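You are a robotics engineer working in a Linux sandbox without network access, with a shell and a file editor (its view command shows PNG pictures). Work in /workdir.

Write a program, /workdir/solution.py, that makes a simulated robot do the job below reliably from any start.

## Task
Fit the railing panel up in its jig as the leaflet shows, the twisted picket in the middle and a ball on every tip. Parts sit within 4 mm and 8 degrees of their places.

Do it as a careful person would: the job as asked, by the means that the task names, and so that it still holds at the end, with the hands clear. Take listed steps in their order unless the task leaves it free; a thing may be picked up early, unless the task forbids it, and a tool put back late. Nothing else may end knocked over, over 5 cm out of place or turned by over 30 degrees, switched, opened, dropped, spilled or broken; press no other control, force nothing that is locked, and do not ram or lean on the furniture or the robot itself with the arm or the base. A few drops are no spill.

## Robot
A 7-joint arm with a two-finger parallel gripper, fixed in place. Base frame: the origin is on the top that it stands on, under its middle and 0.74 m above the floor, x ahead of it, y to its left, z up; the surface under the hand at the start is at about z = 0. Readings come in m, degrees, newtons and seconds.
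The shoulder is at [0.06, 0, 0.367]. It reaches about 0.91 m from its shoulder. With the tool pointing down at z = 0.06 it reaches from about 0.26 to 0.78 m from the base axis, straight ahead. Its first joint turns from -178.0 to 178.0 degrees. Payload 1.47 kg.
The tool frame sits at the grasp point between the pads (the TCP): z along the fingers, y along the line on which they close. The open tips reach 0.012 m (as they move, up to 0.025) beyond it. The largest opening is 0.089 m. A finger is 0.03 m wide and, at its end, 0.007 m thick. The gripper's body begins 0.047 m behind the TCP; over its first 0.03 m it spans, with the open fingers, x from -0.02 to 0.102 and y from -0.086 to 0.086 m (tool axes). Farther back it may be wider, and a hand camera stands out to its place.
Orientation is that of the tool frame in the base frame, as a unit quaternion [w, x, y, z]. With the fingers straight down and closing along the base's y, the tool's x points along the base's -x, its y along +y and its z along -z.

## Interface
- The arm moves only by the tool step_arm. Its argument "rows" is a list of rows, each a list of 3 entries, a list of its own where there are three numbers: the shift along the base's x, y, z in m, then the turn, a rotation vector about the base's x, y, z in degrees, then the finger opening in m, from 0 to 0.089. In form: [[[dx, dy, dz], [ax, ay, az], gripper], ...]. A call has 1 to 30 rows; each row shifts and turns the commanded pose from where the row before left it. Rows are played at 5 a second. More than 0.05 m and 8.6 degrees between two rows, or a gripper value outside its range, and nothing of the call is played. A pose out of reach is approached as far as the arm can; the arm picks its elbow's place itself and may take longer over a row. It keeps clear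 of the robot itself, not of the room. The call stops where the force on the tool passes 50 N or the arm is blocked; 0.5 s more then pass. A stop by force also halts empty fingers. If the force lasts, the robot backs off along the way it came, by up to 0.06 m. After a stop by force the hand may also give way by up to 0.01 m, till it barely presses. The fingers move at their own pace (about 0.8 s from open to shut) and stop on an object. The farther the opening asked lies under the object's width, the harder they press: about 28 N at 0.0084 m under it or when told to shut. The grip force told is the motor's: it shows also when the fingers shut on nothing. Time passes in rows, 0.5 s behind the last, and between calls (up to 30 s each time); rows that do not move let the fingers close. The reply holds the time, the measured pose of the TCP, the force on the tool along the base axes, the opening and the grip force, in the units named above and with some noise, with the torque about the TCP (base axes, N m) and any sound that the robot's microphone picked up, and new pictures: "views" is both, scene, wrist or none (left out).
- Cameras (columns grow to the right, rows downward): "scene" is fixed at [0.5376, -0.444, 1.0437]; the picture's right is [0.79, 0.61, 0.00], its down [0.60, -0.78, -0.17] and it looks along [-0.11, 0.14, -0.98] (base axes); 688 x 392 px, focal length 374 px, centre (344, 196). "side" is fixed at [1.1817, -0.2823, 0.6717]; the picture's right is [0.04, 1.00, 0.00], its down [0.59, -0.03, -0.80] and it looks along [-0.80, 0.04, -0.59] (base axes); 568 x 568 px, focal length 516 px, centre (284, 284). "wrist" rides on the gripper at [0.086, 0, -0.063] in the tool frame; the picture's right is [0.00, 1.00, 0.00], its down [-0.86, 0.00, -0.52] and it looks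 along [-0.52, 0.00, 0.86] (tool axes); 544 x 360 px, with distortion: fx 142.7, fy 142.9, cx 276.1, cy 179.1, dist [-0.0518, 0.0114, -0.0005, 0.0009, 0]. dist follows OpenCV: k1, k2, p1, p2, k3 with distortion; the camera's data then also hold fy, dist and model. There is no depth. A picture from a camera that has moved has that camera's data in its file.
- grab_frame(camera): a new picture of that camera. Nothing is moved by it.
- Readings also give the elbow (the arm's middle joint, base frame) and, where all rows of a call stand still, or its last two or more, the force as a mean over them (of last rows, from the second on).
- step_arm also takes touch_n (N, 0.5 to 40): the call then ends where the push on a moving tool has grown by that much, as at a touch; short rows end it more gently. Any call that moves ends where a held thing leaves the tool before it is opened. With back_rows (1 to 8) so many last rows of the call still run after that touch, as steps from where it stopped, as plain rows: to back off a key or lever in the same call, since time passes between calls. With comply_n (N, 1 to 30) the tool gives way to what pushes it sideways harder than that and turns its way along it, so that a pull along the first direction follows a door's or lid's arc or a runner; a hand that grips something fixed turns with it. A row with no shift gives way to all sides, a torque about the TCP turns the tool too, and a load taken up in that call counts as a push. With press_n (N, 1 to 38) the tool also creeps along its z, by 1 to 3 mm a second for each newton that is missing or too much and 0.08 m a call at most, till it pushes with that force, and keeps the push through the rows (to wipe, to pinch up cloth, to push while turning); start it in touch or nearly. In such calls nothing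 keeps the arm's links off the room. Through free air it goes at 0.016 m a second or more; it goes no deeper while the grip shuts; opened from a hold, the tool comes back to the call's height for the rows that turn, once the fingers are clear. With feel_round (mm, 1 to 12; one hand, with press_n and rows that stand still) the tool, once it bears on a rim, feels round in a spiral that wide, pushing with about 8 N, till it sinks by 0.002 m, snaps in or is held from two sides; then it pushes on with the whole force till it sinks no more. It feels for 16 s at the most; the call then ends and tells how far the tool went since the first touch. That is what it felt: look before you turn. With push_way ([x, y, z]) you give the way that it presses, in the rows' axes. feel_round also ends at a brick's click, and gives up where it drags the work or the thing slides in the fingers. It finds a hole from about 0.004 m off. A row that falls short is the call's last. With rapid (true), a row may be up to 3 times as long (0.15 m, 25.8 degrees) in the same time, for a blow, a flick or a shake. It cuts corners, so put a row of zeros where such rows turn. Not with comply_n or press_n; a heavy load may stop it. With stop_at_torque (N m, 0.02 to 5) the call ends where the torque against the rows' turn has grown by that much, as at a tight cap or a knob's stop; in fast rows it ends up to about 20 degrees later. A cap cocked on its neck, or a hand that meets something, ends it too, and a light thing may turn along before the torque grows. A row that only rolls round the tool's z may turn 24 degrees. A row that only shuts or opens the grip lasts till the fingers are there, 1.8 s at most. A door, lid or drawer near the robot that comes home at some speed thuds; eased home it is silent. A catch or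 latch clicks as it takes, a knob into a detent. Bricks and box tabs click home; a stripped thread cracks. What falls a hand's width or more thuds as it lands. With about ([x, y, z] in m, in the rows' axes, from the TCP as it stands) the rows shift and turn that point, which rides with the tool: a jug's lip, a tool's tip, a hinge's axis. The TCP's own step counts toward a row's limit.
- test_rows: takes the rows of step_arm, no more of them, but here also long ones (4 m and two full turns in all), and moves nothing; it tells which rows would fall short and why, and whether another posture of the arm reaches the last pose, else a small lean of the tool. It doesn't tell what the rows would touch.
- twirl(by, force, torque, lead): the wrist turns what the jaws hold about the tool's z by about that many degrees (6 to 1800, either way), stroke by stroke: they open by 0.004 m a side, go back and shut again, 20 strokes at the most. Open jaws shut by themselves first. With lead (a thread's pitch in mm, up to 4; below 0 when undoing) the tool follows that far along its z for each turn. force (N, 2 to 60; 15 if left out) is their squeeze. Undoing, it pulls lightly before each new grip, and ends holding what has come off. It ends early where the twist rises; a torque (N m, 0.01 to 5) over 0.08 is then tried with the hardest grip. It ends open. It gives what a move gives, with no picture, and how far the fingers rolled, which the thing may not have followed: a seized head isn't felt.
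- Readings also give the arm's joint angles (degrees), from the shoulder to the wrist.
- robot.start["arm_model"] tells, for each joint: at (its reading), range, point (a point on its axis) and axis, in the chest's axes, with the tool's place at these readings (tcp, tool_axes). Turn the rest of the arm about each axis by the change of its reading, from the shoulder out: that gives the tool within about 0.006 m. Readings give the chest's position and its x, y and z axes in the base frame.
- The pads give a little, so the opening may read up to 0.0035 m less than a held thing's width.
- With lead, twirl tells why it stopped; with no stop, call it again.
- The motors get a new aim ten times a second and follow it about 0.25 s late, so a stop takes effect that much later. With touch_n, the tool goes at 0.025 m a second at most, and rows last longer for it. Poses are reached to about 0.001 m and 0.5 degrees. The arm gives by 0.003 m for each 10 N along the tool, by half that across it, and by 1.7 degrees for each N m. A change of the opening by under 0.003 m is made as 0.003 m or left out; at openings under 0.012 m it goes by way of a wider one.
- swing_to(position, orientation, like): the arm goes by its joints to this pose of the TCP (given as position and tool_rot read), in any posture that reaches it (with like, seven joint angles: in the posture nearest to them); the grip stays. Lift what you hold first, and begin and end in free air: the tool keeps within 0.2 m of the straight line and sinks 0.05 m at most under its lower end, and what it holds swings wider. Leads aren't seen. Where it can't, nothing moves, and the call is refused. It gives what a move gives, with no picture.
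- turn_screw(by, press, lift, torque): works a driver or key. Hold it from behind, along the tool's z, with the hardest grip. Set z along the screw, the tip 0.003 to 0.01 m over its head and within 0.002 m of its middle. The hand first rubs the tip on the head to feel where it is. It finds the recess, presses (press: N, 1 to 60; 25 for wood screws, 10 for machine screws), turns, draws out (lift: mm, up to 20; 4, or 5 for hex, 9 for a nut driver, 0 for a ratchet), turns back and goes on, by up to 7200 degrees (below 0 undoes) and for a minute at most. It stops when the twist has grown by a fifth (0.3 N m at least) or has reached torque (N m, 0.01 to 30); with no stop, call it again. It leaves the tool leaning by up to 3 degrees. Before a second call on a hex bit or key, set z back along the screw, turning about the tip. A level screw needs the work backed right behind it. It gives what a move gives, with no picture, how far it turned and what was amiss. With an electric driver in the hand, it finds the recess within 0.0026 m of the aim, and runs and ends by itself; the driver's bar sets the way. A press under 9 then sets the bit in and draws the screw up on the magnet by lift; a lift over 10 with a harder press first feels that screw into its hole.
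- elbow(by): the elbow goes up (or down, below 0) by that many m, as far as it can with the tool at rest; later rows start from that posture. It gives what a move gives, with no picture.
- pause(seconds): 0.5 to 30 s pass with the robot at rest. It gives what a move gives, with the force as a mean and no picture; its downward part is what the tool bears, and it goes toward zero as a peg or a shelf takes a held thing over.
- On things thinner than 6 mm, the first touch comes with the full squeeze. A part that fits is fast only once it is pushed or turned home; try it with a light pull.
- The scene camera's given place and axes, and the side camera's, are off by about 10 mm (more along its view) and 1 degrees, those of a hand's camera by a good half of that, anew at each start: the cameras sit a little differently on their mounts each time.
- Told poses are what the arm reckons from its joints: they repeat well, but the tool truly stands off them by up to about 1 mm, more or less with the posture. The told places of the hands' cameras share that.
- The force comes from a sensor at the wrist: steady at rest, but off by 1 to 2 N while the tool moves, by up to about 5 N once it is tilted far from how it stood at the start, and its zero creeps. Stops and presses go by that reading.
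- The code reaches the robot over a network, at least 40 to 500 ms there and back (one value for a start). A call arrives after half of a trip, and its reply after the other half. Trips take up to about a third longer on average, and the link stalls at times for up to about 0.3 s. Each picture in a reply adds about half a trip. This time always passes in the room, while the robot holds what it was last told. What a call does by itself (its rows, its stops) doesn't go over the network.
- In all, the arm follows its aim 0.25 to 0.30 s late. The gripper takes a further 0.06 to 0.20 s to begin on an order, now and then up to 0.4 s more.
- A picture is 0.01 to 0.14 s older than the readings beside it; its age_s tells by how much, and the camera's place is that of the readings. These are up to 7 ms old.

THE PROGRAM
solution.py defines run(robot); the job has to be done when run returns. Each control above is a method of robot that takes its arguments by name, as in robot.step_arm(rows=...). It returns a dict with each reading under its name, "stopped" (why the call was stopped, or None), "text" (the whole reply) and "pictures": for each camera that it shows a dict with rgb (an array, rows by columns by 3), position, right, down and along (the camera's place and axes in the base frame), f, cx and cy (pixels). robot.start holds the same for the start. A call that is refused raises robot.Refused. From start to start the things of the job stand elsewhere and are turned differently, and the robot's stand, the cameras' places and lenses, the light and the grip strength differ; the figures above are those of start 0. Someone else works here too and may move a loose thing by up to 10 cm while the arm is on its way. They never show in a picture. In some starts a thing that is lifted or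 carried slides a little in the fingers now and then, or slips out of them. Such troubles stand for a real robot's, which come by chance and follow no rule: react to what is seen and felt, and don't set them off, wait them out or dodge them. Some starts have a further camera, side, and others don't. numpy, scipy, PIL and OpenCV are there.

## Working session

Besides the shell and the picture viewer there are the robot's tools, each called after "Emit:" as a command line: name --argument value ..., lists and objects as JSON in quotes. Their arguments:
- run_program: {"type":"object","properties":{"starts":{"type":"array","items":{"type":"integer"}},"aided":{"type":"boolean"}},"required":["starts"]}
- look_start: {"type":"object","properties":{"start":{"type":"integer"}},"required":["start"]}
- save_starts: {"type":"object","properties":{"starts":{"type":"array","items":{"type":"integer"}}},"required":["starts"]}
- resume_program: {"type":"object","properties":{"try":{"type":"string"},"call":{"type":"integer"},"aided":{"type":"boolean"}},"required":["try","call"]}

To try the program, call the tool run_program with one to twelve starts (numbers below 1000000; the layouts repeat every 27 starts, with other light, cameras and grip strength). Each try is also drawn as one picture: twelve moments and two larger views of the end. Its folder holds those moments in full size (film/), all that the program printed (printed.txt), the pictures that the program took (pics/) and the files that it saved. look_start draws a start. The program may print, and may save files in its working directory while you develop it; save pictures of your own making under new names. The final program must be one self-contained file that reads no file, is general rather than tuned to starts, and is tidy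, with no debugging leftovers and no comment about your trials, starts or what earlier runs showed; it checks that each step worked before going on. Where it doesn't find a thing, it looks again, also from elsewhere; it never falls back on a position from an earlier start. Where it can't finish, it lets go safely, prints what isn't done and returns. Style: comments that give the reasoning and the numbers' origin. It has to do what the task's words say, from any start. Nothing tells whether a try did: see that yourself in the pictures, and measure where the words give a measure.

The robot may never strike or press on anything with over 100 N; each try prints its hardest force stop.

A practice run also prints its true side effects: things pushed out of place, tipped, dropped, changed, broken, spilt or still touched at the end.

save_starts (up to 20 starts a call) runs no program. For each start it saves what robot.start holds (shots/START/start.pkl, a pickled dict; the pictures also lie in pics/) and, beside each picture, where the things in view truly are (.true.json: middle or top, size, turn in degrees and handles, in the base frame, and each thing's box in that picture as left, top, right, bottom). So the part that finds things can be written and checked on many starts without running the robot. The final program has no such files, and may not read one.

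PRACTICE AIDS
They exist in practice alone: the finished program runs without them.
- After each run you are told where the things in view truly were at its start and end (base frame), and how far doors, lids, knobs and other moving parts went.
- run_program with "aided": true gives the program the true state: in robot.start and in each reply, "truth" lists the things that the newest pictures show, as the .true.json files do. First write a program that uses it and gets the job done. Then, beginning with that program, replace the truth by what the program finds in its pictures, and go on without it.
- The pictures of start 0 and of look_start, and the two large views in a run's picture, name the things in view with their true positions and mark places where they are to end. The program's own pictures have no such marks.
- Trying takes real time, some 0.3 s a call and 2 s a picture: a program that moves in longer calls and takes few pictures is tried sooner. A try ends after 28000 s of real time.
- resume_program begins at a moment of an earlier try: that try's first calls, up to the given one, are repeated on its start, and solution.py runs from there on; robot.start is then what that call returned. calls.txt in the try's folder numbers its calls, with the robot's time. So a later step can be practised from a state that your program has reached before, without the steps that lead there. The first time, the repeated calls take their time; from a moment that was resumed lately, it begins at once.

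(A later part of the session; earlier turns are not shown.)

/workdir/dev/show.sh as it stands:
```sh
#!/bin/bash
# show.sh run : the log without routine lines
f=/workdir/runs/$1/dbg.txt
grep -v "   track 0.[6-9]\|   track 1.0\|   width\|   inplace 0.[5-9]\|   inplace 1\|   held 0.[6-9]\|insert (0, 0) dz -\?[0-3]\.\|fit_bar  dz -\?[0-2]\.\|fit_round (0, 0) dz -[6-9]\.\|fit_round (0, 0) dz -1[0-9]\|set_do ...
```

Emit:
run_program --starts '[67,69,70,71,72,73,74,75,76,79,80,56]' --aided true

```text
start 67: the program ran to its end; ended at 876 s after 452 calls; force stops 0; side effects: none; picture: runs/038_start67/film.png
truly, at the start (base frame, m): punched tube rail middle [0.394, -0.339, 0.01], turned -1.0 degrees; punched flat rail middle [0.433, -0.46, 0.016], turned 7.0 degrees; end post middle [0.17, -0.374, 0.098], turned 0.0 degrees; end post middle [0.17, -0.324, 0.098], turned 0.0 degrees; plain picket middle [0.17, -0.274, 0.094], turned 0.0 degrees; twisted picket middle [0.17, -0.224, 0.094], turned 0.0 degrees; plain picket middle [0.17, -0.174, 0.094], turned 0.0 degrees; cast picket shoe middle [0.61, -0.395, 0.012], turned -22.0 degrees; cast picket shoe middle [0.718, -0.402, 0.012], turned -38.0 degrees; large ball finial middle [0.671, -0.319, 0.026], turned 27.0 degrees; small ball finial middle [0.541, -0.151, 0.02], turned -23.0 degrees; small ball finial middle [0.679, -0.115, 0.02], turned -12.0 degrees; small ball finial middle [0.755, -0.248, 0.02], turned 10.0 degrees; large ball finial middle [0.641, -0.176, 0.026], turned -22.0 degrees
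truly, at the end (base frame, m): punched tube rail middle [0.43, -0.264, 0.018], turned 0.0 degrees; punched flat rail middle [0.43, -0.264, 0.172], turned 0.0 degrees; end post middle [0.3, -0.264, 0.098], turned 2.0 degrees; end post middle [0.56, -0.264, 0.098], turned 3.0 degrees; plain picket middle [0.495, -0.264, 0.098], turned 2.0 degrees; twisted picket middle [0.43, -0.264, 0.098], turned 2.0 degrees; plain picket middle [0.365, -0.264, 0.098], turned 2.0 degrees; cast picket shoe middle [0.365, -0.264, 0.04], turned -89.0 degrees; cast picket shoe middle [0.495, -0.264, 0.04], turned -89.0 degrees; large ball finial middle [0.56, -0.265, 0.202], turned -89.0 degrees; small ball finial middle [0.365, -0.264, 0.196], turned -88.0 degrees; small ball finial middle [0.43, -0.264, 0.196], turned -88.0 degrees; small ball finial middle [0.495, -0.264, 0.196], turned -88.0 degrees; large ball finial middle [0.3, -0.264, 0.202], turned -88.0 degrees
The panel is fitted up.

start 69: the program ran to its end; ended at 814 s after 445 calls; force stops 0; side effects: none; picture: runs/038_start69/film.png
truly, at the start (base frame, m): punched tube rail middle [0.419, -0.362, 0.01], turned 4.0 degrees; punched flat rail middle [0.405, -0.486, 0.004], turned 3.0 degrees; end post middle [0.17, -0.374, 0.098], turned 0.0 degrees; end post middle [0.17, -0.324, 0.098], turned 0.0 degrees; plain picket middle [0.17, -0.274, 0.094], turned 0.0 degrees; twisted picket middle [0.17, -0.224, 0.094], turned 0.0 degrees; plain picket middle [0.17, -0.174, 0.094], turned 0.0 degrees; cast picket shoe middle [0.677, -0.395, 0.012], turned 17.0 degrees; cast picket shoe middle [0.755, -0.344, 0.012], turned -12.0 degrees; large ball finial middle [0.671, -0.322, 0.026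], turned -6.0 degrees; small ball finial middle [0.6, -0.333, 0.02], turned 6.0 degrees; small ball finial middle [0.597, -0.14, 0.02], turned -33.0 degrees; small ball finial middle [0.667, -0.267, 0.02], turned -8.0 degrees; large ball finial middle [0.731, -0.287, 0.026], turned 2.0 degrees; leaflet middle [0.465, 0.125, 0.133], turned -14.0 degrees
truly, at the end (base frame, m): punched tube rail middle [0.43, -0.264, 0.018], turned 0.0 degrees; punched flat rail middle [0.43, -0.264, 0.172], turned 0.0 degrees; end post middle [0.3, -0.264, 0.098], turned 2.0 degrees; end post middle [0.56, -0.264, 0.098], turned 3.0 degrees; plain picket middle [0.495, -0.264, 0.098], turned 1.0 degrees; twisted picket middle [0.43, -0.264, 0.098], turned 3.0 degrees; plain picket middle [0.365, -0.264, 0.098], turned 2.0 degrees; cast picket shoe middle [0.365, -0.264, 0.04], turned -88.0 degrees; cast picket shoe middle [0.495, -0.264, 0.04], turned -90.0 degrees; large ball finial middle [0.3, -0.264, 0.202], turned -87.0 degrees; small ball finial middle [0.496, -0.265, 0.196], turned -89.0 degrees; small ball finial middle [0.431, -0.264, 0.196], turned -87.0 degrees; small ball finial middle [0.365, -0.264, 0.196], turned -87.0 degrees; large ball finial middle [0.56, -0.264, 0.202], turned -87.0 degrees
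The panel is fitted up.

start 70: the program ran to its end; ended at 1249 s after 564 calls; force stops 0; side effects: none; picture: runs/038_start70/film.png
truly, at the start (base frame, m): punched tube rail middle [0.437, -0.366, 0.01], turned 5.0 degrees; punched flat rail middle [0.51, -0.473, 0.011], turned 8.0 degrees; end post middle [0.17, -0.374, 0.098], turned 0.0 degrees; end post middle [0.17, -0.324, 0.098], turned 0.0 degrees; plain picket middle [0.17, -0.274, 0.094], turned 0.0 degrees; twisted picket middle [0.17, -0.224, 0.094], turned 0.0 degrees; plain picket middle [0.17, -0.174, 0.094], turned 0.0 degrees; cast picket shoe middle [0.657, -0.263, 0.012], turned 28.0 degrees; cast picket shoe middle [0.729, -0.462, 0.012], turned 22.0 degrees; large ball finial middle [0.666, -0.326, 0.026], turned 2.0 degrees; small ball finial middle [0.586, -0.126, 0.02], turned 30.0 degrees; small ball finial middle [0.753, -0.129, 0.02], turned 19.0 degrees; small ball finial middle [0.634, -0.128, 0.02], turned -32.0 degrees; large ball finial middle [0.725, -0.318, 0.026], turned 32.0 degrees
truly, at the end (base frame, m): punched tube rail middle [0.43, -0.264, 0.018], turned 0.0 degrees; punched flat rail middle [0.511, -0.356, 0.013], turned -6.0 degrees; end post middle [0.3, -0.264, 0.098], turned 0.0 degrees; end post middle [0.56, -0.265, 0.098], turned 0.0 degrees; plain picket middle [0.495, -0.264, 0.098], turned 0.0 degrees; twisted picket middle [0.43, -0.264, 0.098], turned 0.0 degrees; plain picket middle [0.365, -0.264, 0.098], turned 2.0 degrees; cast picket shoe middle [0.365, -0.265, 0.04], turned -88.0 degrees; cast picket shoe middle [0.495, -0.264, 0.04], turned -90.0 degrees; large ball finial middle [0.666, -0.326, 0.026],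 turned 2.0 degrees; small ball finial middle [0.586, -0.126, 0.02], turned 30.0 degrees; small ball finial middle [0.753, -0.129, 0.02], turned 19.0 degrees; small ball finial middle [0.634, -0.128, 0.02], turned -32.0 degrees; large ball finial middle [0.725, -0.318, 0.026], turned 32.0 degrees
solution.py:1909: RuntimeWarning: invalid value encountered in arcsin
  _p('   track %.2f' % seen.score, 'holes %.2f roll %.0f' % (holes_match([view], seen), np.degrees(np.arcsin(seen.pose.R[2, 1]))) if thing.kind in RAILS else '', 'd', (seen.middle - thing.middle) * 1000, _err(s.last, seen))
Not fitted: flat rail, large ball, large ball, small ball, small ball, small ball

start 71: the program ran to its end; ended at 838 s after 428 calls; force stops 0; side effects: none; picture: runs/038_start71/film.png
truly, at the start (base frame, m): punched tube rail middle [0.379, -0.368, 0.01], turned -7.0 degrees; punched flat rail middle [0.433, -0.434, 0.016], turned -1.0 degrees; end post middle [0.17, -0.374, 0.098], turned 0.0 degrees; end post middle [0.17, -0.324, 0.098], turned 0.0 degrees; plain picket middle [0.17, -0.274, 0.094], turned 0.0 degrees; twisted picket middle [0.17, -0.224, 0.094], turned 0.0 degrees; plain picket middle [0.17, -0.174, 0.094], turned 0.0 degrees; cast picket shoe middle [0.715, -0.265, 0.012], turned 7.0 degrees; cast picket shoe middle [0.741, -0.336, 0.012], turned 11.0 degrees; large ball finial middle [0.596, -0.369, 0.026], turned 9.0 degrees; small ball finial middle [0.556, -0.19, 0.02], turned 15.0 degrees; small ball finial middle [0.672, -0.317, 0.02], turned -21.0 degrees; small ball finial middle [0.672, -0.193, 0.02], turned 10.0 degrees; large ball finial middle [0.666, -0.433, 0.026], turned 35.0 degrees; leaflet middle [0.483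, 0.042, 0.133], turned -11.0 degrees
truly, at the end (base frame, m): punched tube rail middle [0.43, -0.264, 0.018], turned 0.0 degrees; punched flat rail middle [0.43, -0.264, 0.172], turned 0.0 degrees; end post middle [0.3, -0.264, 0.098], turned 3.0 degrees; end post middle [0.56, -0.264, 0.098], turned 3.0 degrees; plain picket middle [0.495, -0.264, 0.098], turned 3.0 degrees; twisted picket middle [0.43, -0.264, 0.098], turned 3.0 degrees; plain picket middle [0.365, -0.264, 0.098], turned 2.0 degrees; cast picket shoe middle [0.365, -0.264, 0.04], turned -89.0 degrees; cast picket shoe middle [0.495, -0.264, 0.04], turned -88.0 degrees; large ball finial middle [0.3, -0.265, 0.202], turned -87.0 degrees; small ball finial middle [0.365, -0.265, 0.196], turned -89.0 degrees; small ball finial middle [0.495, -0.264, 0.196], turned 2.0 degrees; small ball finial middle [0.43, -0.265, 0.196], turned -88.0 degrees; large ball finial middle [0.56, -0.264, 0.202], turned 2.0 degrees; leaflet middle [0.483, 0.042, 0.133], turned -11.0 degrees
The panel is fitted up.

start 72: the program ran to its end; ended at 868 s after 466 calls; force stops 0; side effects: none; picture: runs/038_start72/film.png
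truly, at the start (base frame, m): punched tube rail middle [0.421, -0.374, 0.01], turned 5.0 degrees; punched flat rail middle [0.435, -0.455, 0.016], turned 5.0 degrees; end post middle [0.17, -0.374, 0.098], turned 0.0 degrees; end post middle [0.17, -0.324, 0.098], turned 0.0 degrees; plain picket middle [0.17, -0.274, 0.094], turned 0.0 degrees; twisted picket middle [0.17, -0.224, 0.094], turned 0.0 degrees; plain picket middle [0.17, -0.174, 0.094], turned 0.0 degrees; cast picket shoe middle [0.663, -0.383, 0.012], turned -9.0 degrees; cast picket shoe middle [0.719, -0.397, 0.012], turned -12.0 degrees; large ball finial middle [0.643, -0.441, 0.026], turned 15.0 degrees; small ball finial middle [0.647, -0.23, 0.02], turned 17.0 degrees; small ball finial middle [0.63, -0.325, 0.02], turned -24.0 degrees; small ball finial middle [0.586, -0.168, 0.02], turned 4.0 degrees; large ball finial middle [0.688, -0.317, 0.026], turned -8.0 degrees
truly, at the end (base frame, m): punched tube rail middle [0.43, -0.264, 0.018], turned 0.0 degrees; punched flat rail middle [0.43, -0.264, 0.172], turned 0.0 degrees; end post middle [0.3, -0.264, 0.098], turned 3.0 degrees; end post middle [0.56, -0.264, 0.098], turned 3.0 degrees; plain picket middle [0.495, -0.264, 0.098], turned 3.0 degrees; twisted picket middle [0.43, -0.264, 0.098], turned 2.0 degrees; plain picket middle [0.365, -0.264, 0.098], turned 3.0 degrees; cast picket shoe middle [0.365, -0.265, 0.04], turned -88.0 degrees; cast picket shoe middle [0.495, -0.264, 0.04], turned -88.0 degrees; large ball finial middle [0.559, -0.264, 0.202], turned -88.0 degrees; small ball finial middle [0.495, -0.264, 0.196], turned 3.0 degrees; small ball finial middle [0.43, -0.264, 0.196], turned -88.0 degrees; small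 ball finial middle [0.365, -0.265, 0.196], turned -88.0 degrees; large ball finial middle [0.3, -0.265, 0.202], turned -87.0 degrees; leaflet middle [0.478, 0.011, 0.133], turned -11.0 degrees
The panel is fitted up.

start 73: the program ran to its end; ended at 1144 s after 589 calls; force stops 0; side effects: none; picture: runs/038_start73/film.png
truly, at the start (base frame, m): punched tube rail middle [0.401, -0.362, 0.01], turned -2.0 degrees; punched flat rail middle [0.392, -0.451, 0.016], turned 10.0 degrees; end post middle [0.17, -0.374, 0.098], turned 0.0 degrees; end post middle [0.17, -0.324, 0.098], turned 0.0 degrees; plain picket middle [0.17, -0.274, 0.094], turned 0.0 degrees; twisted picket middle [0.17, -0.224, 0.094], turned 0.0 degrees; plain picket middle [0.17, -0.174, 0.094], turned 0.0 degrees; cast picket shoe middle [0.683, -0.239, 0.012], turned 36.0 degrees; cast picket shoe middle [0.659, -0.405, 0.012], turned -18.0 degrees; large ball finial middle [0.668, -0.31, 0.026], turned -20.0 degrees; small ball finial middle [0.592, -0.156, 0.02], turned 36.0 degrees; small ball finial middle [0.601, -0.368, 0.02], turned -37.0 degrees; small ball finial middle [0.735, -0.182, 0.02], turned -36.0 degrees; large ball finial middle [0.777, -0.293, 0.026], turned -8.0 degrees; leaflet middle [0.426, 0.053, 0.133], turned 0.0 degrees
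truly, at the end (base frame, m): punched tube rail middle [0.43, -0.264, 0.018], turned 0.0 degrees; punched flat rail middle [0.43, -0.264, 0.172], turned 0.0 degrees; end post middle [0.3, -0.264, 0.098], turned 3.0 degrees; end post middle [0.56, -0.264, 0.098], turned 3.0 degrees; plain picket middle [0.495, -0.264, 0.098], turned 3.0 degrees; twisted picket middle [0.43, -0.264, 0.098], turned 2.0 degrees; plain picket middle [0.365, -0.264, 0.098], turned 3.0 degrees; cast picket shoe middle [0.495, -0.264, 0.04], turned -89.0 degrees; cast picket shoe middle [0.365, -0.264, 0.04], turned -87.0 degrees; large ball finial middle [0.56, -0.264, 0.202], turned -88.0 degrees; small ball finial middle [0.365, -0.265, 0.196], turned -88.0 degrees; small ball finial middle [0.43, -0.264, 0.196], turned -88.0 degrees; small ball finial middle [0.495, -0.264, 0.196], turned 92.0 degrees; large ball finial middle [0.3, -0.265, 0.202], turned -89.0 degrees; leaflet middle [0.426, 0.053, 0.133], turned 0.0 degrees
The panel is fitted up.

start 74: the program did not end by itself; ended at 523 s after 249 calls; force stops 0; side effects: rl shoe1 is still touched; picture: runs/038_start74/film.png
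truly, at the start (base frame, m): punched tube rail middle [0.456, -0.366, 0.01], turned 0.0 degrees; punched flat rail middle [0.432, -0.404, 0.004], turned 0.0 degrees; end post middle [0.17, -0.374, 0.098], turned 0.0 degrees; end post middle [0.17, -0.324, 0.098], turned 0.0 degrees; plain picket middle [0.17, -0.274, 0.094], turned 0.0 degrees; twisted picket middle [0.17, -0.224, 0.094], turned 0.0 degrees; plain picket middle [0.17, -0.174, 0.094], turned 0.0 degrees; cast picket shoe middle [0.646, -0.406, 0.012], turned -1.0 degrees; cast picket shoe middle [0.773, -0.354, 0.012], turned 7.0 degrees; large ball finial middle [0.665, -0.311, 0.026], turned 6.0 degrees; small ball finial middle [0.612, -0.157, 0.02], turned -11.0 degrees; small ball finial middle [0.685, -0.23, 0.02], turned -23.0 degrees; small ball finial middle [0.718, -0.182, 0.02], turned 26.0 degrees; large ball finial middle [0.736, -0.288, 0.026], turned -38.0 degrees; leaflet middle [0.492, 0.038, 0.133], turned 1.0 degrees
truly, at the end (base frame, m): punched tube rail middle [0.429, -0.264, 0.018], turned 0.0 degrees; punched flat rail middle [0.432, -0.404, 0.004], turned 0.0 degrees; end post middle [0.3, -0.264, 0.098], turned 0.0 degrees; end post middle [0.559, -0.264, 0.098], turned 0.0 degrees; plain picket middle [0.494, -0.264, 0.098], turned 0.0 degrees; twisted picket middle [0.43, -0.264, 0.098], turned 0.0 degrees; plain picket middle [0.364, -0.264, 0.098], turned 0.0 degrees; cast picket shoe middle [0.646, -0.406, 0.012], turned -1.0 degrees; cast picket shoe middle [0.58, -0.206, 0.049], turned 45.0 degrees; large ball finial middle [0.665, -0.311, 0.026], turned 6.0 degrees; small ball finial middle [0.612, -0.157, 0.02], turned -11.0 degrees; small ball finial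 middle [0.685, -0.23, 0.02], turned -23.0 degrees; small ball finial middle [0.718, -0.182, 0.02], turned 26.0 degrees; large ball finial middle [0.736, -0.288, 0.026], turned -38.0 degrees; leaflet middle [0.492, 0.038, 0.133], turned 1.0 degrees

start 75: the program did not end by itself; ended at 831 s after 441 calls; force stops 0; side effects: rl ball0 is still touched; picture: runs/038_start75/film.png
truly, at the start (base frame, m): punched tube rail middle [0.423, -0.348, 0.01], turned -1.0 degrees; punched flat rail middle [0.429, -0.418, 0.016], turned -2.0 degrees; end post middle [0.17, -0.374, 0.098], turned 0.0 degrees; end post middle [0.17, -0.324, 0.098], turned 0.0 degrees; plain picket middle [0.17, -0.274, 0.094], turned 0.0 degrees; twisted picket middle [0.17, -0.224, 0.094], turned 0.0 degrees; plain picket middle [0.17, -0.174, 0.094], turned 0.0 degrees; cast picket shoe middle [0.659, -0.357, 0.012], turned -10.0 degrees; cast picket shoe middle [0.72, -0.484, 0.012], turned 5.0 degrees; large ball finial middle [0.665, -0.302, 0.026], turned 17.0 degrees; small ball finial middle [0.558, -0.151, 0.02], turned -18.0 degrees; small ball finial middle [0.776, -0.234, 0.02], turned 13.0 degrees; small ball finial middle [0.72, -0.206, 0.02], turned 38.0 degrees; large ball finial middle [0.759, -0.307, 0.026], turned -17.0 degrees
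truly, at the end (base frame, m): punched tube rail middle [0.43, -0.264, 0.018], turned 0.0 degrees; punched flat rail middle [0.43, -0.264, 0.172], turned 0.0 degrees; end post middle [0.3, -0.264, 0.098], turned 0.0 degrees; end post middle [0.56, -0.264, 0.098], turned 0.0 degrees; plain picket middle [0.495, -0.264, 0.098], turned 1.0 degrees; twisted picket middle [0.43, -0.264, 0.098], turned 0.0 degrees; plain picket middle [0.365, -0.264, 0.098], turned 2.0 degrees; cast picket shoe middle [0.365, -0.264, 0.04], turned -86.0 degrees; cast picket shoe middle [0.495, -0.264, 0.04], turned -89.0 degrees; large ball finial middle [0.608, -0.057, 0.038], turned -62.0 degrees; small ball finial middle [0.558, -0.151, 0.02], turned -18.0 degrees; small ball finial middle [0.776, -0.234, 0.02], turned 13.0 degrees; small ball finial middle [0.72, -0.206, 0.02], turned 38.0 degrees; large ball finial middle [0.632, -0.166, 0.026], turned -25.0 degrees; leaflet middle [0.394, 0.161, 0.133], turned 3.0 degrees

start 76: the simulator could not run this start; take another

start 79: the program ran to its end; ended at 1034 s after 449 calls; force stops 0; side effects: none; picture: runs/038_start79/film.png
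truly, at the start (base frame, m): punched tube rail middle [0.465, -0.367, 0.01], turned 4.0 degrees; punched flat rail middle [0.547, -0.444, 0.015], turned 9.0 degrees; end post middle [0.17, -0.374, 0.098], turned 0.0 degrees; end post middle [0.17, -0.324, 0.098], turned 0.0 degrees; plain picket middle [0.17, -0.274, 0.094], turned 0.0 degrees; twisted picket middle [0.17, -0.224, 0.094], turned 0.0 degrees; plain picket middle [0.17, -0.174, 0.094], turned 0.0 degrees; cast picket shoe middle [0.658, -0.371, 0.012], turned -4.0 degrees; cast picket shoe middle [0.731, -0.374, 0.012], turned 3.0 degrees; large ball finial middle [0.673, -0.302, 0.026], turned -11.0 degrees; small ball finial middle [0.638, -0.148, 0.02], turned -7.0 degrees; small ball finial middle [0.768, -0.215, 0.02], turned -12.0 degrees; small ball finial middle [0.676, -0.212, 0.02], turned -24.0 degrees; large ball finial middle [0.741, -0.323, 0.026], turned 4.0 degrees; leaflet middle [0.488, 0.096, 0.133], turned -17.0 degrees
truly, at the end (base frame, m): punched tube rail middle [0.43, -0.264, 0.018], turned 0.0 degrees; punched flat rail middle [0.43, -0.264, 0.172], turned 0.0 degrees; end post middle [0.3, -0.264, 0.098], turned 3.0 degrees; end post middle [0.56, -0.264, 0.098], turned 3.0 degrees; plain picket middle [0.495, -0.264, 0.098], turned 2.0 degrees; twisted picket middle [0.43, -0.264, 0.098], turned 3.0 degrees; plain picket middle [0.365, -0.264, 0.098], turned 3.0 degrees; cast picket shoe middle [0.364, -0.264, 0.04], turned -89.0 degrees; cast picket shoe middle [0.495, -0.264, 0.04], turned -88.0 degrees; large ball finial middle [0.56, -0.264, 0.202], turned -88.0 degrees; small ball finial middle [0.365, -0.264, 0.196], turned -87.0 degrees; small ball finial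 middle [0.495, -0.264, 0.196], turned -88.0 degrees; small ball finial middle [0.43, -0.264, 0.196], turned -87.0 degrees; large ball finial middle [0.3, -0.265, 0.202], turned -87.0 degrees; leaflet middle [0.488, 0.096, 0.133], turned -17.0 degrees
The panel is fitted up.

start 80: the program ran to its end; ended at 978 s after 507 calls; force stops 0; side effects: none; picture: runs/038_start80/film.png
truly, at the start (base frame, m): punched tube rail middle [0.409, -0.348, 0.01], turned 5.0 degrees; punched flat rail middle [0.396, -0.476, 0.004], turned -1.0 degrees; end post middle [0.17, -0.374, 0.098], turned 0.0 degrees; end post middle [0.17, -0.324, 0.098], turned 0.0 degrees; plain picket middle [0.17, -0.274, 0.094], turned 0.0 degrees; twisted picket middle [0.17, -0.224, 0.094], turned 0.0 degrees; plain picket middle [0.17, -0.174, 0.094], turned 0.0 degrees; cast picket shoe middle [0.623, -0.386, 0.012], turned -25.0 degrees; cast picket shoe middle [0.617, -0.475, 0.012], turned 16.0 degrees; large ball finial middle [0.658, -0.308, 0.026], turned -15.0 degrees; small ball finial middle [0.571, -0.184, 0.02], turned 32.0 degrees; small ball finial middle [0.729, -0.256, 0.02], turned -15.0 degrees; small ball finial middle [0.685, -0.086, 0.02], turned 23.0 degrees; large ball finial middle [0.72, -0.305, 0.026], turned 1.0 degrees; leaflet middle [0.479, 0.128, 0.133], turned 4.0 degrees
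truly, at the end (base frame, m): punched tube rail middle [0.43, -0.264, 0.018], turned 0.0 degrees; punched flat rail middle [0.43, -0.264, 0.172], turned 0.0 degrees; end post middle [0.3, -0.264, 0.098], turned 2.0 degrees; end post middle [0.56, -0.264, 0.098], turned 2.0 degrees; plain picket middle [0.495, -0.264, 0.098], turned 2.0 degrees; twisted picket middle [0.43, -0.264, 0.098], turned 2.0 degrees; plain picket middle [0.365, -0.264, 0.098], turned 2.0 degrees; cast picket shoe middle [0.495, -0.264, 0.04], turned -89.0 degrees; cast picket shoe middle [0.365, -0.264, 0.04], turned -89.0 degrees; large ball finial middle [0.3, -0.265, 0.202], turned 94.0 degrees; small ball finial middle [0.366, -0.265, 0.196], turned -87.0 degrees; small ball finial middle [0.495, -0.265, 0.196], turned -88.0 degrees; small ball finial middle [0.431, -0.264, 0.196], turned -88.0 degrees; large ball finial middle [0.56, -0.264, 0.202], turned -88.0 degrees
The panel is fitted up.

start 56: the program ran to its end; ended at 6308 s after 3067 calls; force stops 0; side effects: none; picture: runs/038_start56/film.png
truly, at the start (base frame, m): punched tube rail middle [0.435, -0.349, 0.01], turned 4.0 degrees; punched flat rail middle [0.465, -0.486, 0.004], turned -2.0 degrees; end post middle [0.17, -0.374, 0.098], turned 0.0 degrees; end post middle [0.17, -0.324, 0.098], turned 0.0 degrees; plain picket middle [0.17, -0.274, 0.094], turned 0.0 degrees; twisted picket middle [0.17, -0.224, 0.094], turned 0.0 degrees; plain picket middle [0.17, -0.174, 0.094], turned 0.0 degrees; cast picket shoe middle [0.636, -0.373, 0.012], turned 22.0 degrees; cast picket shoe middle [0.724, -0.399, 0.012], turned -6.0 degrees; large ball finial middle [0.587, -0.172, 0.026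], turned -11.0 degrees; small ball finial middle [0.652, -0.165, 0.02], turned 7.0 degrees; small ball finial middle [0.769, -0.282, 0.02], turned 24.0 degrees; small ball finial middle [0.704, -0.251, 0.02], turned -1.0 degrees; large ball finial middle [0.698, -0.315, 0.026], turned -15.0 degrees; leaflet middle [0.509, -0.005, 0.133], turned 0.0 degrees
truly, at the end (base frame, m): punched tube rail middle [0.43, -0.264, 0.018], turned 0.0 degrees; punched flat rail middle [0.465, -0.486, 0.004], turned -2.0 degrees; end post middle [0.3, -0.264, 0.098], turned 0.0 degrees; end post middle [0.464, -0.347, 0.024], turned -18.0 degrees; plain picket middle [0.55, -0.364, 0.006], turned -60.0 degrees; twisted picket middle [0.43, -0.264, 0.098], turned 0.0 degrees; plain picket middle [0.365, -0.264, 0.098], turned 0.0 degrees; cast picket shoe middle [0.508, -0.164, 0.012], turned 23.0 degrees; cast picket shoe middle [0.29, -0.385, 0.012], turned 21.0 degrees; large ball finial middle [0.603, -0.177, 0.026], turned -36.0 degrees; small ball finial middle [0.654, -0.189, 0.02], turned 8.0 degrees; small ball finial middle [0.288, -0.475, 0.012], turned 170.0 degrees; small ball finial middle [0.704, -0.251, 0.02], turned -1.0 degrees; large ball finial middle [0.45, -0.165, 0.026], turned -21.0 degrees
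Not fitted: plain picket, shoe, shoe, flat rail, large ball, large ball, small ball, small ball, small ball
```

```bash
cd /workdir; df -h /workdir /tmp | cat; free -g; for s in 74 75; do ls -la runs/038_start$s | head -14; cat runs/038_start$s/printed.txt | tail -5; tail -4 runs/038_start$s/dbg.txt; tail -3 runs/038_start$s/joints.txt; tail -2 runs/038_start$s/calls.txt; done
```

```text
Filesystem      Size  Used Avail Use% Mounted on
/dev/vda        252G  8.3G   73G  11% /
/dev/vda        252G  8.3G   73G  11% /
               total        used        free      shared  buff/cache   available
Mem:               3           0           3           0           0           3
Swap:              0           0           0
total 1652
drwxr-xr-x  4 agent agent    4096 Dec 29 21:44 .
drwxr-xr-x 73 agent agent    4096 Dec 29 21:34 ..
-rw-r--r--  1 agent agent    5082 Jan  1  1970 calls.txt
-rw-r--r--  1 agent agent    5610 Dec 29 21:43 dbg.txt
drwxr-xr-x  2 agent agent    4096 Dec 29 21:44 film
-rw-r--r--  1 agent agent 1529117 Jan  1  1970 film.png
-rw-r--r--  1 agent agent   19293 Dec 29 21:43 joints.txt
drwxr-xr-x  2 agent agent    4096 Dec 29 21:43 pics
-rw-r--r--  1 agent agent       0 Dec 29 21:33 printed.txt
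-rw-r--r--  1 agent agent  101277 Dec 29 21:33 solution.py
[c244 v61]    track 0.92  d [-0.4  0.2 -0. ] err[0.2 0.1 0.7] tilt 180
[c245 v62]    track 0.72  d [-0.6  0.   0. ] err[-0.3  0.1  0.7] tilt 180
[c247 v63]    track 0.60  d [-1.1 -0.8  0.1] err[-1.4 -0.6  0.9] tilt 180
[c248 v63]    width 28.8
247 step_arm 519.5 [ 573 -209   38] [-16  52  -1  88 -15  56 -32]  g44.8
248 step_arm 521.7 [ 573 -209   38] [-16  52  -1  88 -15  56 -32]  g28.8
249 step_arm 523.3 [ 585 -204   75] [-16  50  -1  86 -14  61 -32]  g28.8
248 521.7 s step_arm
249 523.3 s step_arm
total 1568
drwxr-xr-x  4 agent agent    4096 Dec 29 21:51 .
drwxr-xr-x 73 agent agent    4096 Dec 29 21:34 ..
-rw-r--r--  1 agent agent    9109 Jan  1  1970 calls.txt
-rw-r--r--  1 agent agent    9787 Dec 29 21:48 dbg.txt
drwxr-xr-x  2 agent agent    4096 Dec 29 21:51 film
-rw-r--r--  1 agent agent 1411277 Jan  1  1970 film.png
-rw-r--r--  1 agent agent   34162 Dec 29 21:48 joints.txt
drwxr-xr-x  2 agent agent   12288 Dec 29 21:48 pics
-rw-r--r--  1 agent agent       0 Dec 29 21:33 printed.txt
-rw-r--r--  1 agent agent  101277 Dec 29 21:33 solution.py
[c433 v100]    track 1.17  d [-1.5 -0.6  0. ] err[-0.6  0.8 -0.3] tilt 79
[c434 v101]    track 1.17  d [-0.3 -0.2  0.2] err[-0.9  0.6 -0.1] tilt 79
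[c439 v102]    track 1.07  d [ 0.3 -0.4  0.2] err[-0.6  0.2  0.1] tilt 79
[c440 v102]    width 35.7
439 step_arm 827.8 [629 -44  26] [ -16   47    2  114  123   42 -162]  g52.5
440 step_arm 829.7 [630 -44  27] [ -16   47    2  115  123   42 -162]  g35.7
441 step_arm 831.1 [601 -60  49] [ -18   41    1  122  121   44 -162]  g35.7
440 829.7 s step_arm
441 831.1 s step_arm
```

```bash
cd /workdir; dev/show.sh 038_start70 | grep -v "fit_round (0, 0) dz -[4-6][0-9]\|track 0.[45]" | uniq | head -40
```

```text
[c14 v5] jig [ 430. -264.1 0.2] 0.24 mount [10.9 -1.6 -1.9]
[c45 v16] STOP step_arm stopped in row 4: the held thing left the tool
[c64 v24] ROUND 8s kept 13 of 13; missing 0; tube [ 437 -365 10] 0.89
[c69 v26] track 0.14 holes 0.24 roll 18 d [ 3. -4.2 3.6] err[ 65. -11.5 3.6] tilt 0
Trying again: the tube rail is not where it was
[c89 v34] ROUND 8s kept 13 of 13; missing 0; tube [ 376 -358 10] 0.79
[c124 v42] LAID 0s shoe[ 550 -164 12] 1.00
[c140 v45] LAID 0s shoe[ 530 -364 12] 1.00
[c226 v64] fit_bar dz 39.1 [ 442 -264 223] y360 l25
[c276 v75] held 1.00 d [-0.4 0.1 -0.4] [-0. -1.4 -0. ] err[ 0.4 -0.1 -0.1] tilt 0
[c296 v80] held 1.00 d [-0.5 0. -0.5] [ 0. -1.7 0. ] err[-0.4 -0.3 0.2] tilt 0
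[c306 v80] TEXT step_arm heard: thud
Trying again: the fingers met something beside the flat rail
[c339 v91] ROUND 7s kept 5 of 5; missing 0; flat [ 510 -473 11](z0.79 h8) 0.63
Trying again: the jaws closed to 12 mm, which is no flat rail
[c367 v102] ROUND 7s kept 5 of 5; missing 0; flat [ 510 -474 12](z0.00 h8) 0.88
[c367 v102] RAKE [ 494 -469 50] y8 l0
[c402 v112] ROUND 24s kept 5 of 5; missing 0; flat [ 577 -467 13](z0.00 h9) 0.67
[c402 v112] RAKE [ 582 -459 53] y9 l-20
[c434 v122] ROUND 6s kept 5 of 5; missing 0; flat [ 645 -457 13](z0.00 h9) 0.67
[c434 v122] RAKE [ 638 -457 54] y99 l35
[c465 v132] ROUND 6s kept 5 of 5; missing 0; flat [ 713 -446 13](z0.00 h11) 0.87
[c479 v135] set_down dz -7.6 [ 490 -378 47] y179 l35
[c481 v135] LAID 0s flat [ 510 -364 4] 1.00
Trying again: the flat rail is not where it was
[c506 v144] ROUND 5s kept 5 of 5; missing 1; 
[c506 v144] UNSEEN punched flat rail [0.511, -0.356, 0.013] -6.0 90
[c525 v152] ROUND 5s kept 5 of 5; missing 1; 
[c525 v152] UNSEEN punched flat rail [0.511, -0.356, 0.013] -6.0 90
[c543 v160] ROUND 6s kept 5 of 5; missing 1; 
[c543 v160] UNSEEN punched flat rail [0.511, -0.356, 0.013] -6.0 90
[c562 v168] ROUND 6s kept 5 of 5; missing 1; 
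[c562 v168] UNSEEN punched flat rail [0.511, -0.356, 0.013] -6.0 90
Not fitted: flat rail, large ball, large ball, small ball, small ball, small ball
[c564 v168] END t=1249 cpu=145
```

```bash
cd /workdir; sed -n '/c306 v80/,/c506 /p' runs/038_start70/dbg.txt | cut -c1-150; sed -n '474,484p' runs/038_start70/joints.txt; cat dev/t38.py; python3 dev/t38.py 038_start70 82 83 93 94 134 135 136 2>&1 | tail -3
```

```text
[c306 v80] TEXT step_arm heard: thud
[c310 v81]    inplace 0.65 shoe [0.4 0.4 0.1]
[c310 v81] FETCH t=670 flat [ 510 -473  11](z0.79 h8) 0.75 cost 5 [ 510 -473   26] y188 l0
[c315 v82]    track 0.79 holes 0.58 roll 37 d [-0.1 -0.1 -0.1] err[0.1 0.1 0.3] tilt 37
[c316 v83]    track 0.82 holes 0.66 roll 37 d [ 0.1 -0.2  0.4] err[ 0.2 -0.   0.6] tilt 37
Trying again: the fingers met something beside the flat rail
[c339 v91] ROUND 7s kept 5 of 5; missing 0; flat [ 510 -473  11](z0.79 h8) 0.63
[c339 v91] FETCH t=726 flat [ 510 -473  11](z0.79 h8) 0.63 cost 33 [ 505 -474   29] y188 l28
[c344 v92]    track 0.82 holes 0.63 roll 37 d [0.1 0.2 0.5] err[0.4 0.3 0.5] tilt 37
[c345 v93]    track 0.84 holes 0.69 roll 37 d [-0.5 -0.3 -0.2] err[-0.1 -0.   0.4] tilt 37
[c347 v94]    track 0.83 holes 0.69 roll 37 d [-0.1 -0.6  0.3] err[-0.3 -0.6  0.7] tilt 37
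[c348 v94]    width 12.4
Trying again: the jaws closed to 12 mm, which is no flat rail
[c367 v102] ROUND 7s kept 5 of 5; missing 0; flat [ 510 -474  12](z0.00 h8) 0.88
[c367 v102] FETCH t=790 flat [ 510 -474  12](z0.00 h8) 0.88 cost 35 [ 480 -478   39] y188 l0
[c367 v102] RAKE [ 494 -469   50] y8 l0
[c372 v103]    track 0.96 holes 0.00 roll nan d [-0.4 -0.3  0. ] err[-0.2 -0.4 -0.5] tilt 90
[c373 v104]    track 0.98 holes 0.00 roll nan d [-0.1  0.1  0. ] err[-0.3 -0.4 -0.5] tilt 90
[c402 v112] ROUND 24s kept 5 of 5; missing 0; flat [ 577 -467  13](z0.00 h9) 0.67
[c402 v112] FETCH t=880 flat [ 577 -467  13](z0.00 h9) 0.67 cost 5 [ 577 -467   39] y189 l0
[c402 v112] RAKE [ 582 -459   53] y9 l-20
[c407 v113]    track 0.92 holes 0.00 roll nan d [ 0.4 -0.3  0. ] err[ 0.6 -0.2 -0.5] tilt 90
[c408 v114]    track 0.96 holes 0.00 roll nan d [-0.1 -0.1  0. ] err[ 0.5 -0.3 -0.5] tilt 90
[c434 v122] ROUND 6s kept 5 of 5; missing 0; flat [ 645 -457  13](z0.00 h9) 0.67
[c434 v122] FETCH t=956 flat [ 645 -457  13](z0.00 h9) 0.67 cost 20 [ 640 -458   42] y189 l16
[c434 v122] RAKE [ 638 -457   54] y99 l35
[c439 v123]    track 0.79 holes 0.00 roll 90 d [-0.2 -0.5  0. ] err[ 0.3 -0.6 -0.5] tilt 90
[c440 v124]    track 0.61 holes 0.31 roll 90 d [0.1 1.  0. ] err[ 0.3  0.4 -0.5] tilt 90
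[c465 v132] ROUND 6s kept 5 of 5; missing 0; flat [ 713 -446  13](z0.00 h11) 0.87
[c465 v132] FETCH t=1028 flat [ 713 -446  13](z0.00 h11) 0.87 cost 39 [ 698 -449   43] y191 l35
[c470 v133]    track 0.85 holes 0.00 roll 90 d [-0.8 -0.1  0. ] err[-0.3 -0.1 -0.5] tilt 90
[c471 v134]    track 0.86 holes 0.00 roll nan d [1. 0. 0.] err[ 0.7 -0.  -0.5] tilt 90
[c473 v135]    track 0.72 holes 0.00 roll nan d [-0.2 -0.2  0. ] err[ 0.5 -0.2 -0.5] tilt 90
[c474 v135]    width 8.0
[c479 v135]    set_down  dz -7.6 [ 490 -378   47] y179 l35
[c481 v135] LAID 0s flat [ 510 -364  4] 1.00
[c481 v135] FETCH t=1068 flat [ 510 -364  4] 1.00 cost 3 [ 510 -364   25] y174 l0
[c485 v136]    track 0.61 holes 0.33 roll nan d [0.9 9.1 8.5] err[-0.   1.  -0.5] tilt 90
Trying again: the flat rail is not where it was
[c506 v144] ROUND 5s kept 5 of 5; missing 1; 
474 step_arm 1054.8 [ 698 -449   42] [-43  79   6  46  36  38 -79]  g8.0
475 step_arm 1056.5 [ 676 -453   75] [-45  70   7  59  38  37 -82]  g8.0
476 step_arm 1058.0 [ 676 -452   94] [-45  67   7  60  37  37 -81]  g8.0
477 swing_to 1060.6 [ 491 -379   95] [-60  45   2 102  69  58 -96] [0 0 0 0 0 0 0] g8.0
478 step_arm 1061.6 [ 491 -379   68] [-60  49   3 100  70  56 -98]  g8.0
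479 step_arm 1064.5 [ 490 -378   47] [-60  52   3  99  71  56 -99]  g8.0
480 step_arm 1066.3 [ 491 -379   47] [-60  52   3  99  71  56 -99]  g22.0
481 step_arm 1068.1 [ 491 -407   88] [-61  50   2  96  67  60 -94]  g22.0
482 step_arm 1069.7 [ 490 -407  145] [-60  42   1  99  65  62 -89]  g36.8
483 swing_to 1071.3 [ 483 -364  123] [-50  38   0 100  33  53 -61] [0 0 0 0 0 0 0] g36.8
484 swing_to 1072.9 [ 510 -363  145] [-38  34  -1 102   0  45 -33] [0 0 0 0 0 0 0] g36.8
# tracked views: t38 run i1 i2 ...
from lib import *
L,mk,eye,jig=loadjob(sys.argv[1]); ims=[]
for i in map(int,sys.argv[2:]):
    l=L[i]; v=mk(l); ts=[fit_closely(v,tracked(l),[])] if 'thing' in l else []
    im=draw(v,ts,2)[:620,170:930].copy(); cv2.putText(im,'%d %s'%(i,l['tag']),(3,15),0,.6,(255,255,0),1); ims.append(cv2.resize(im,None,fx=.66,fy=.66,interpolation=cv2.INTER_AREA))
    if ts: print(i,[(t.t['centre'],t.t['yaw'],t.t['tilt']) for t in truth(l) if alike(t.kind) is alike(ts[0].kind)][:2],ts[0].middle*1000,l['p']*1000)
n=min(3,len(ims)); ims+=[0*ims[0]]*(-len(ims)%n)
cv2.imwrite('/tmp/a.png',np.vstack([np.hstack(ims[i:i+n]) for i in range(0,len(ims),n)])[...,::-1])
134 [([0.712, -0.446, 0.013], 10.0, 90)] [ 712.4 -446.3   12.5] [ 663.5 -454.8   91.7]
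135 [([0.712, -0.446, 0.013], 10.0, 90)] [ 712.2 -446.3   12.5] [ 697.9 -448.5   42.3]
136 [([0.511, -0.356, 0.013], -6.0, 90)] [ 510.7 -355.2   12.5] [ 509.8 -364.6  145.2]
```

View /tmp/a.png

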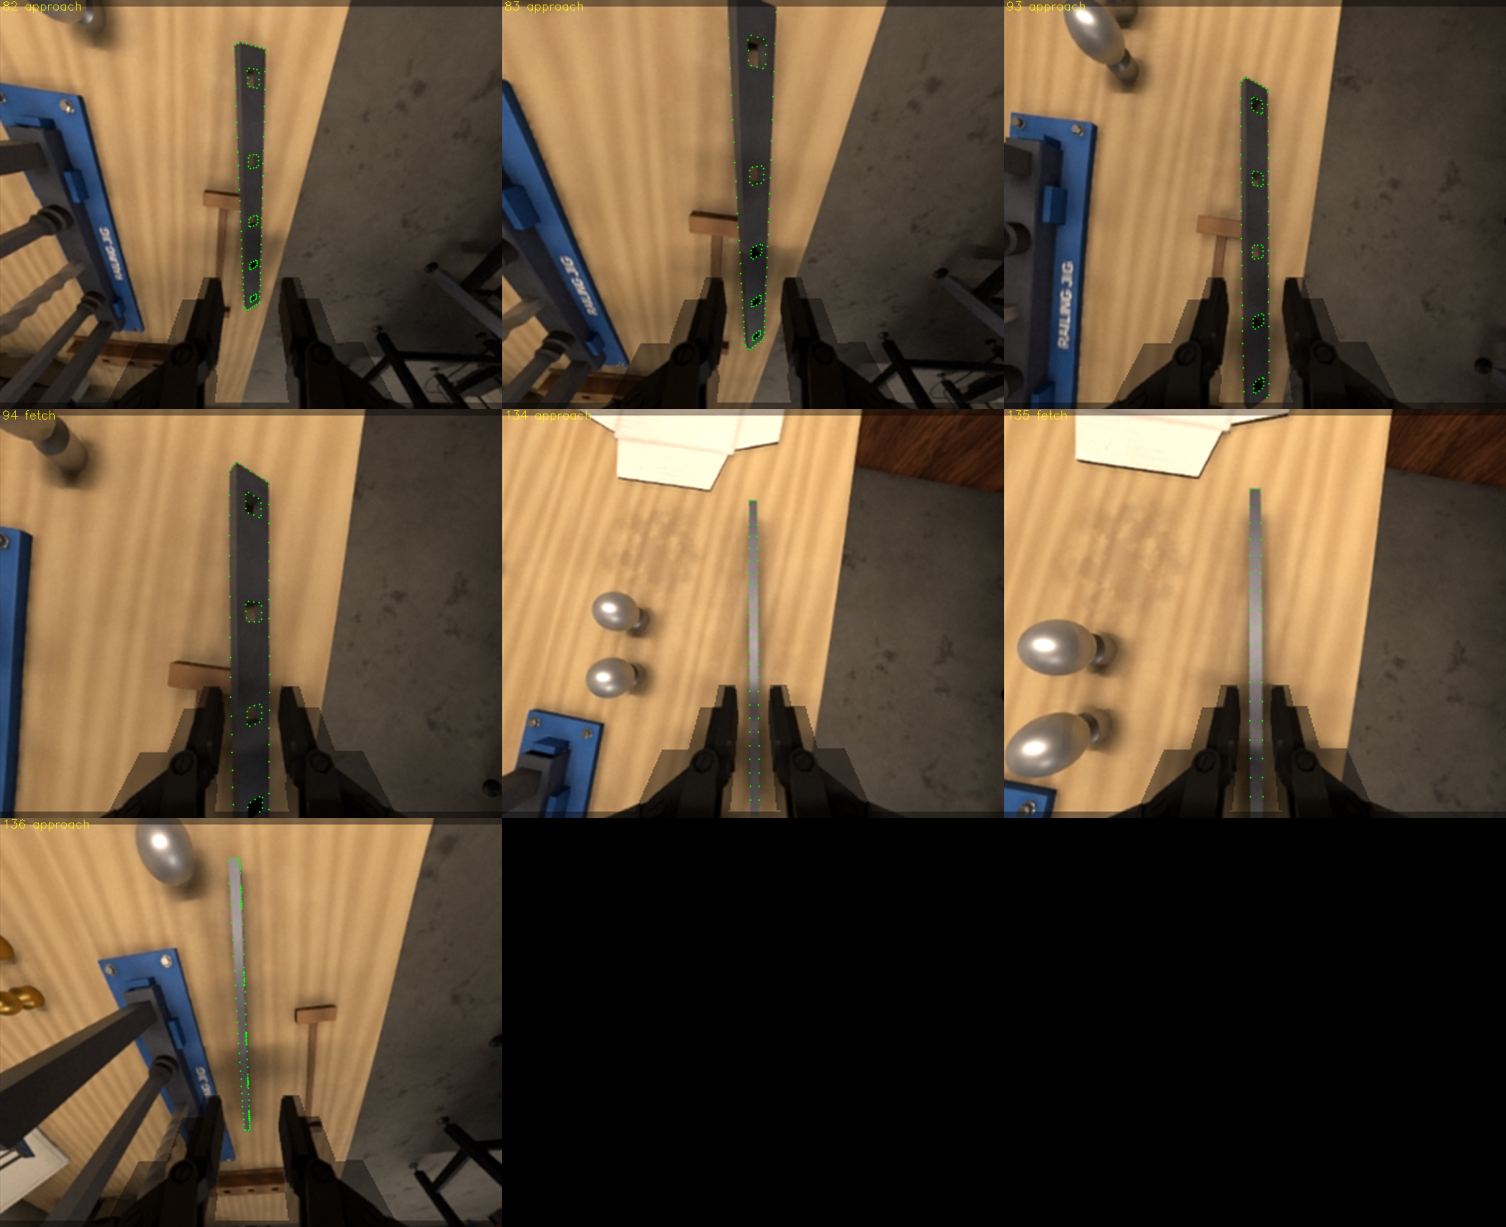

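```bash
cd /workdir; sed -n '316,320p;345,350p' runs/038_start70/joints.txt; dev/show.sh 038_start56 150 | grep -v "fit_round (0, 0) dz -[4-6][0-9]\|track 0.[45]\|NOT IN PLACE" | uniq | head -75
```

```text
316 step_arm 681.5 [ 510 -473   85] [-46  54  -1  77   1  49 -55]  g36.8
317 step_arm 683.3 [ 510 -473   66] [-46  56  -1  76   1  48 -55]  g36.8
318 step_arm 686.2 [ 510 -473   36] [-46  60   0  75   1  46 -55]  g36.8
319 step_arm 687.9 [ 510 -473   87] [-46  54  -1  77   1  49 -55]  g36.8
320 step_arm 690.1 [ 510 -473  280] [-46  40  -1  68   1  72 -55]  g88.4
345 step_arm 745.4 [ 477 -478   82] [-60  46   7  97  42  31 -99]  g36.4
346 step_arm 747.2 [ 486 -476   65] [-59  49   7  95  42  29 -99]  g36.4
347 step_arm 750.6 [ 505 -475   30] [-58  56   8  90  43  27 -99]  g36.4
348 step_arm 753.6 [ 505 -475   30] [-58  56   8  90  42  27 -99]  g12.4
349 step_arm 755.2 [ 482 -477   74] [-60  48   7  96  42  30 -99]  g12.8
350 step_arm 757.2 [ 481 -477  279] [-57  26   2  95  32  50 -83]  g88.8
[c14 v5] jig [ 429.1 -264. -0.4] 0.48 mount [ 12.7 -0.2 -21.1]
[c45 v17] held 0.00 d [0. 0. 0.] [0. 0. 0.] err[64.5 9.9 16. ] tilt 12
[c50 v17] insert (0, 0) dz 9.5 [ 424 -259 42] y177 l-0
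[c53 v17] insert (1, 0) dz 7.0 [ 430 -264 39] y180 l-1
[c57 v17] insert (-1, 0) dz 7.5 [ 428 -264 40] y180 l0
[c61 v17] insert (0, 1) dz 7.6 [ 429 -264 40] y180 l-0
[c66 v17] insert (0, -1) dz 7.9 [ 429 -265 40] y180 l-0
[c70 v17] insert (2, 0) dz 8.0 [ 432 -264 40] y180 l0
[c76 v17] insert (-2, 0) dz 8.4 [ 426 -264 41] y180 l-0
[c80 v18] held 0.46 d [-0.5 0.3 0.7] [-0. 6.3 0. ] err[66.3 -0.2 12.1] tilt 8
[c84 v18] insert (0, 0) dz 7.9 [ 431 -264 41] y180 l-7
[c88 v18] insert (1, 0) dz 8.1 [ 433 -264 41] y180 l-7
[c93 v18] insert (-1, 0) dz 8.1 [ 430 -265 41] y180 l-6
[c97 v18] insert (0, 1) dz 8.5 [ 431 -263 42] y180 l-6
[c101 v18] insert (0, -1) dz 8.8 [ 432 -265 42] y179 l-6
[c105 v18] insert (2, 0) dz 8.7 [ 435 -264 42] y180 l-6
[c108 v18] insert (-2, 0) dz 9.2 [ 428 -264 42] y180 l-7
[c112 v19] held 0.00 d [0. 0. 0.] [0. 0. 0.] err[66.9 -0.5 14.1] tilt 8
[c115 v19] insert (0, 0) dz 9.5 [ 432 -264 42] y180 l-6
[c119 v19] insert (1, 0) dz 10.1 [ 432 -264 43] y180 l-7
[c124 v19] insert (-1, 0) dz 10.2 [ 430 -264 43] y180 l-7
[c128 v19] insert (0, 1) dz 10.3 [ 431 -263 43] y180 l-7
[c132 v19] insert (0, -1) dz 10.7 [ 430 -265 44] y180 l-6
[c135 v19] insert (2, 0) dz 10.9 [ 434 -264 44] y180 l-5
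[c138 v19] insert (-2, 0) dz 11.1 [ 429 -264 44] y180 l-7
[c142 v20] held 0.00 d [0. 0. 0.] [0. 0. 0.] err[66.8 -0.2 15.5] tilt 7
[c146 v20] insert (0, 0) dz 11.3 [ 431 -263 44] y180 l-6
[c151 v20] insert (1, 0) dz 11.5 [ 432 -264 44] y180 l-7
[c157 v20] insert (-1, 0) dz 11.8 [ 429 -263 45] y180 l-7
[c161 v20] insert (0, 1) dz 11.8 [ 431 -263 45] y180 l-6
[c167 v20] insert (0, -1) dz 12.3 [ 431 -265 45] y180 l-7
[c173 v20] insert (2, 0) dz 12.0 [ 434 -264 45] y180 l-7
[c176 v20] insert (-2, 0) dz 12.5 [ 429 -264 46] y180 l-6
Trying again: the tube rail does not go in
[c212 v31] ROUND 7s kept 13 of 13; missing 0; tube [ 366 -351 10] 0.90
[c242 v39] STOP step_arm stopped in row 2: the held thing left the tool
[c263 v47] ROUND 5s kept 12 of 12; missing 0; small[ 777 -236 13](z0.00 h70) 0.90
[c282 v50] LAID 3s small[ 549 -364 13](z-0.00 h-150) 1.00
[c300 v53] LAID 0s small[ 509 -364 30] 1.00
[c315 v56] LAID 0s shoe[ 569 -364 12] 1.00
[c329 v60] STOP step_arm stopped in row 2: the held thing left the tool
[c337 v62] inplace 0.41 end post [ 4.9 -3.5 -0. ]
[c356 v70] ROUND 8s kept 10 of 12; missing 0; shoe[ 577 -389 13] 0.99; small[ 493 -376 29] 0.82
[c356 v70] UNSEEN end post [0.504, -0.323, 0.027] 15.0 76
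[c418 v84] fit_bar dz 5.9 [ 446 -265 191] y360 l45
[c450 v90] fit_bar dz 28.0 [ 480 -264 214] y360 l8
[c454 v91] held 0.55 d [-0.6 0.2 -0.1] [-0. -0.3 0. ] err[ -1. -0.4 -24. ] tilt 0
[c462 v91] insert (0, 0) dz 20.3 [ 494 -265 214] y0 l8
[c468 v91] insert (1, 0) dz 20.4 [ 496 -264 214] y360 l8
[c472 v91] insert (-1, 0) dz 20.1 [ 491 -265 214] y0 l8
[c478 v91] insert (0, 1) dz 20.5 [ 494 -262 214] y0 l8
[c483 v91] insert (0, -1) dz 19.9 [ 493 -267 213] y0 l8
[c487 v91] insert (2, 0) dz 20.0 [ 498 -265 214] y360 l8
[c490 v91] insert (-2, 0) dz 19.9 [ 489 -264 213] y360 l8
[c501 v92] insert (0, 0) dz 20.1 [ 494 -264 214] y360 l9
[c507 v92] insert (1, 0) dz 19.7 [ 497 -265 213] y360 l8
[c511 v92] insert (-1, 0) dz 19.4 [ 492 -265 213] y360 l9
[c515 v92] insert (0, 1) dz 19.6 [ 494 -262 213] y360 l9
[c519 v92] insert (0, -1) dz 18.6 [ 494 -267 212] y0 l9
[c522 v92] insert (2, 0) dz 19.1 [ 499 -264 213] y360 l9
[c527 v92] insert (-2, 0) dz 18.2 [ 490 -264 212] y360 l9
[c536 v93] insert (0, 0) dz 19.2 [ 495 -265 213] y0 l6
[c542 v93] insert (1, 0) dz 18.8 [ 497 -265 212] y360 l6
[c548 v93] insert (-1, 0) dz 18.7 [ 493 -264 212] y360 l6
[c553 v93] insert (0, 1) dz 18.6 [ 496 -262 212] y360 l6
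[c559 v93] insert (0, -1) dz 17.8 [ 494 -267 211] y360 l6
[c563 v93] insert (2, 0) dz 18.1 [ 500 -264 212] y0 l5
[c569 v93] insert (-2, 0) dz 16.9 [ 490 -265 210] y360 l5
Trying again: the plain picket does not go in
[c605 v104] ROUND 9s kept 8 of 8; missing 0; twist[ 194 -273 35](z-0.01 h0) 0.86
[c605 v104] UNSEEN end post [0.505, -0.324, 0.027] 14.0 76
[c605 v104] FETCH t=1176 twist[ 194 -273 35](z-0.01 h0) 0.86 cost 21 [ 196 -273 56] y0 l8
[c624 v107] LAID 1s plain[ 249 -384 7](z0.00 h30) 1.00
[c649 v111] fit_bar dz 24.6 [ 480 -288 233] y90 l-36
[c661 v112] insert (0, 0) dz 19.8 [ 494 -288 233] y90 l-36
```

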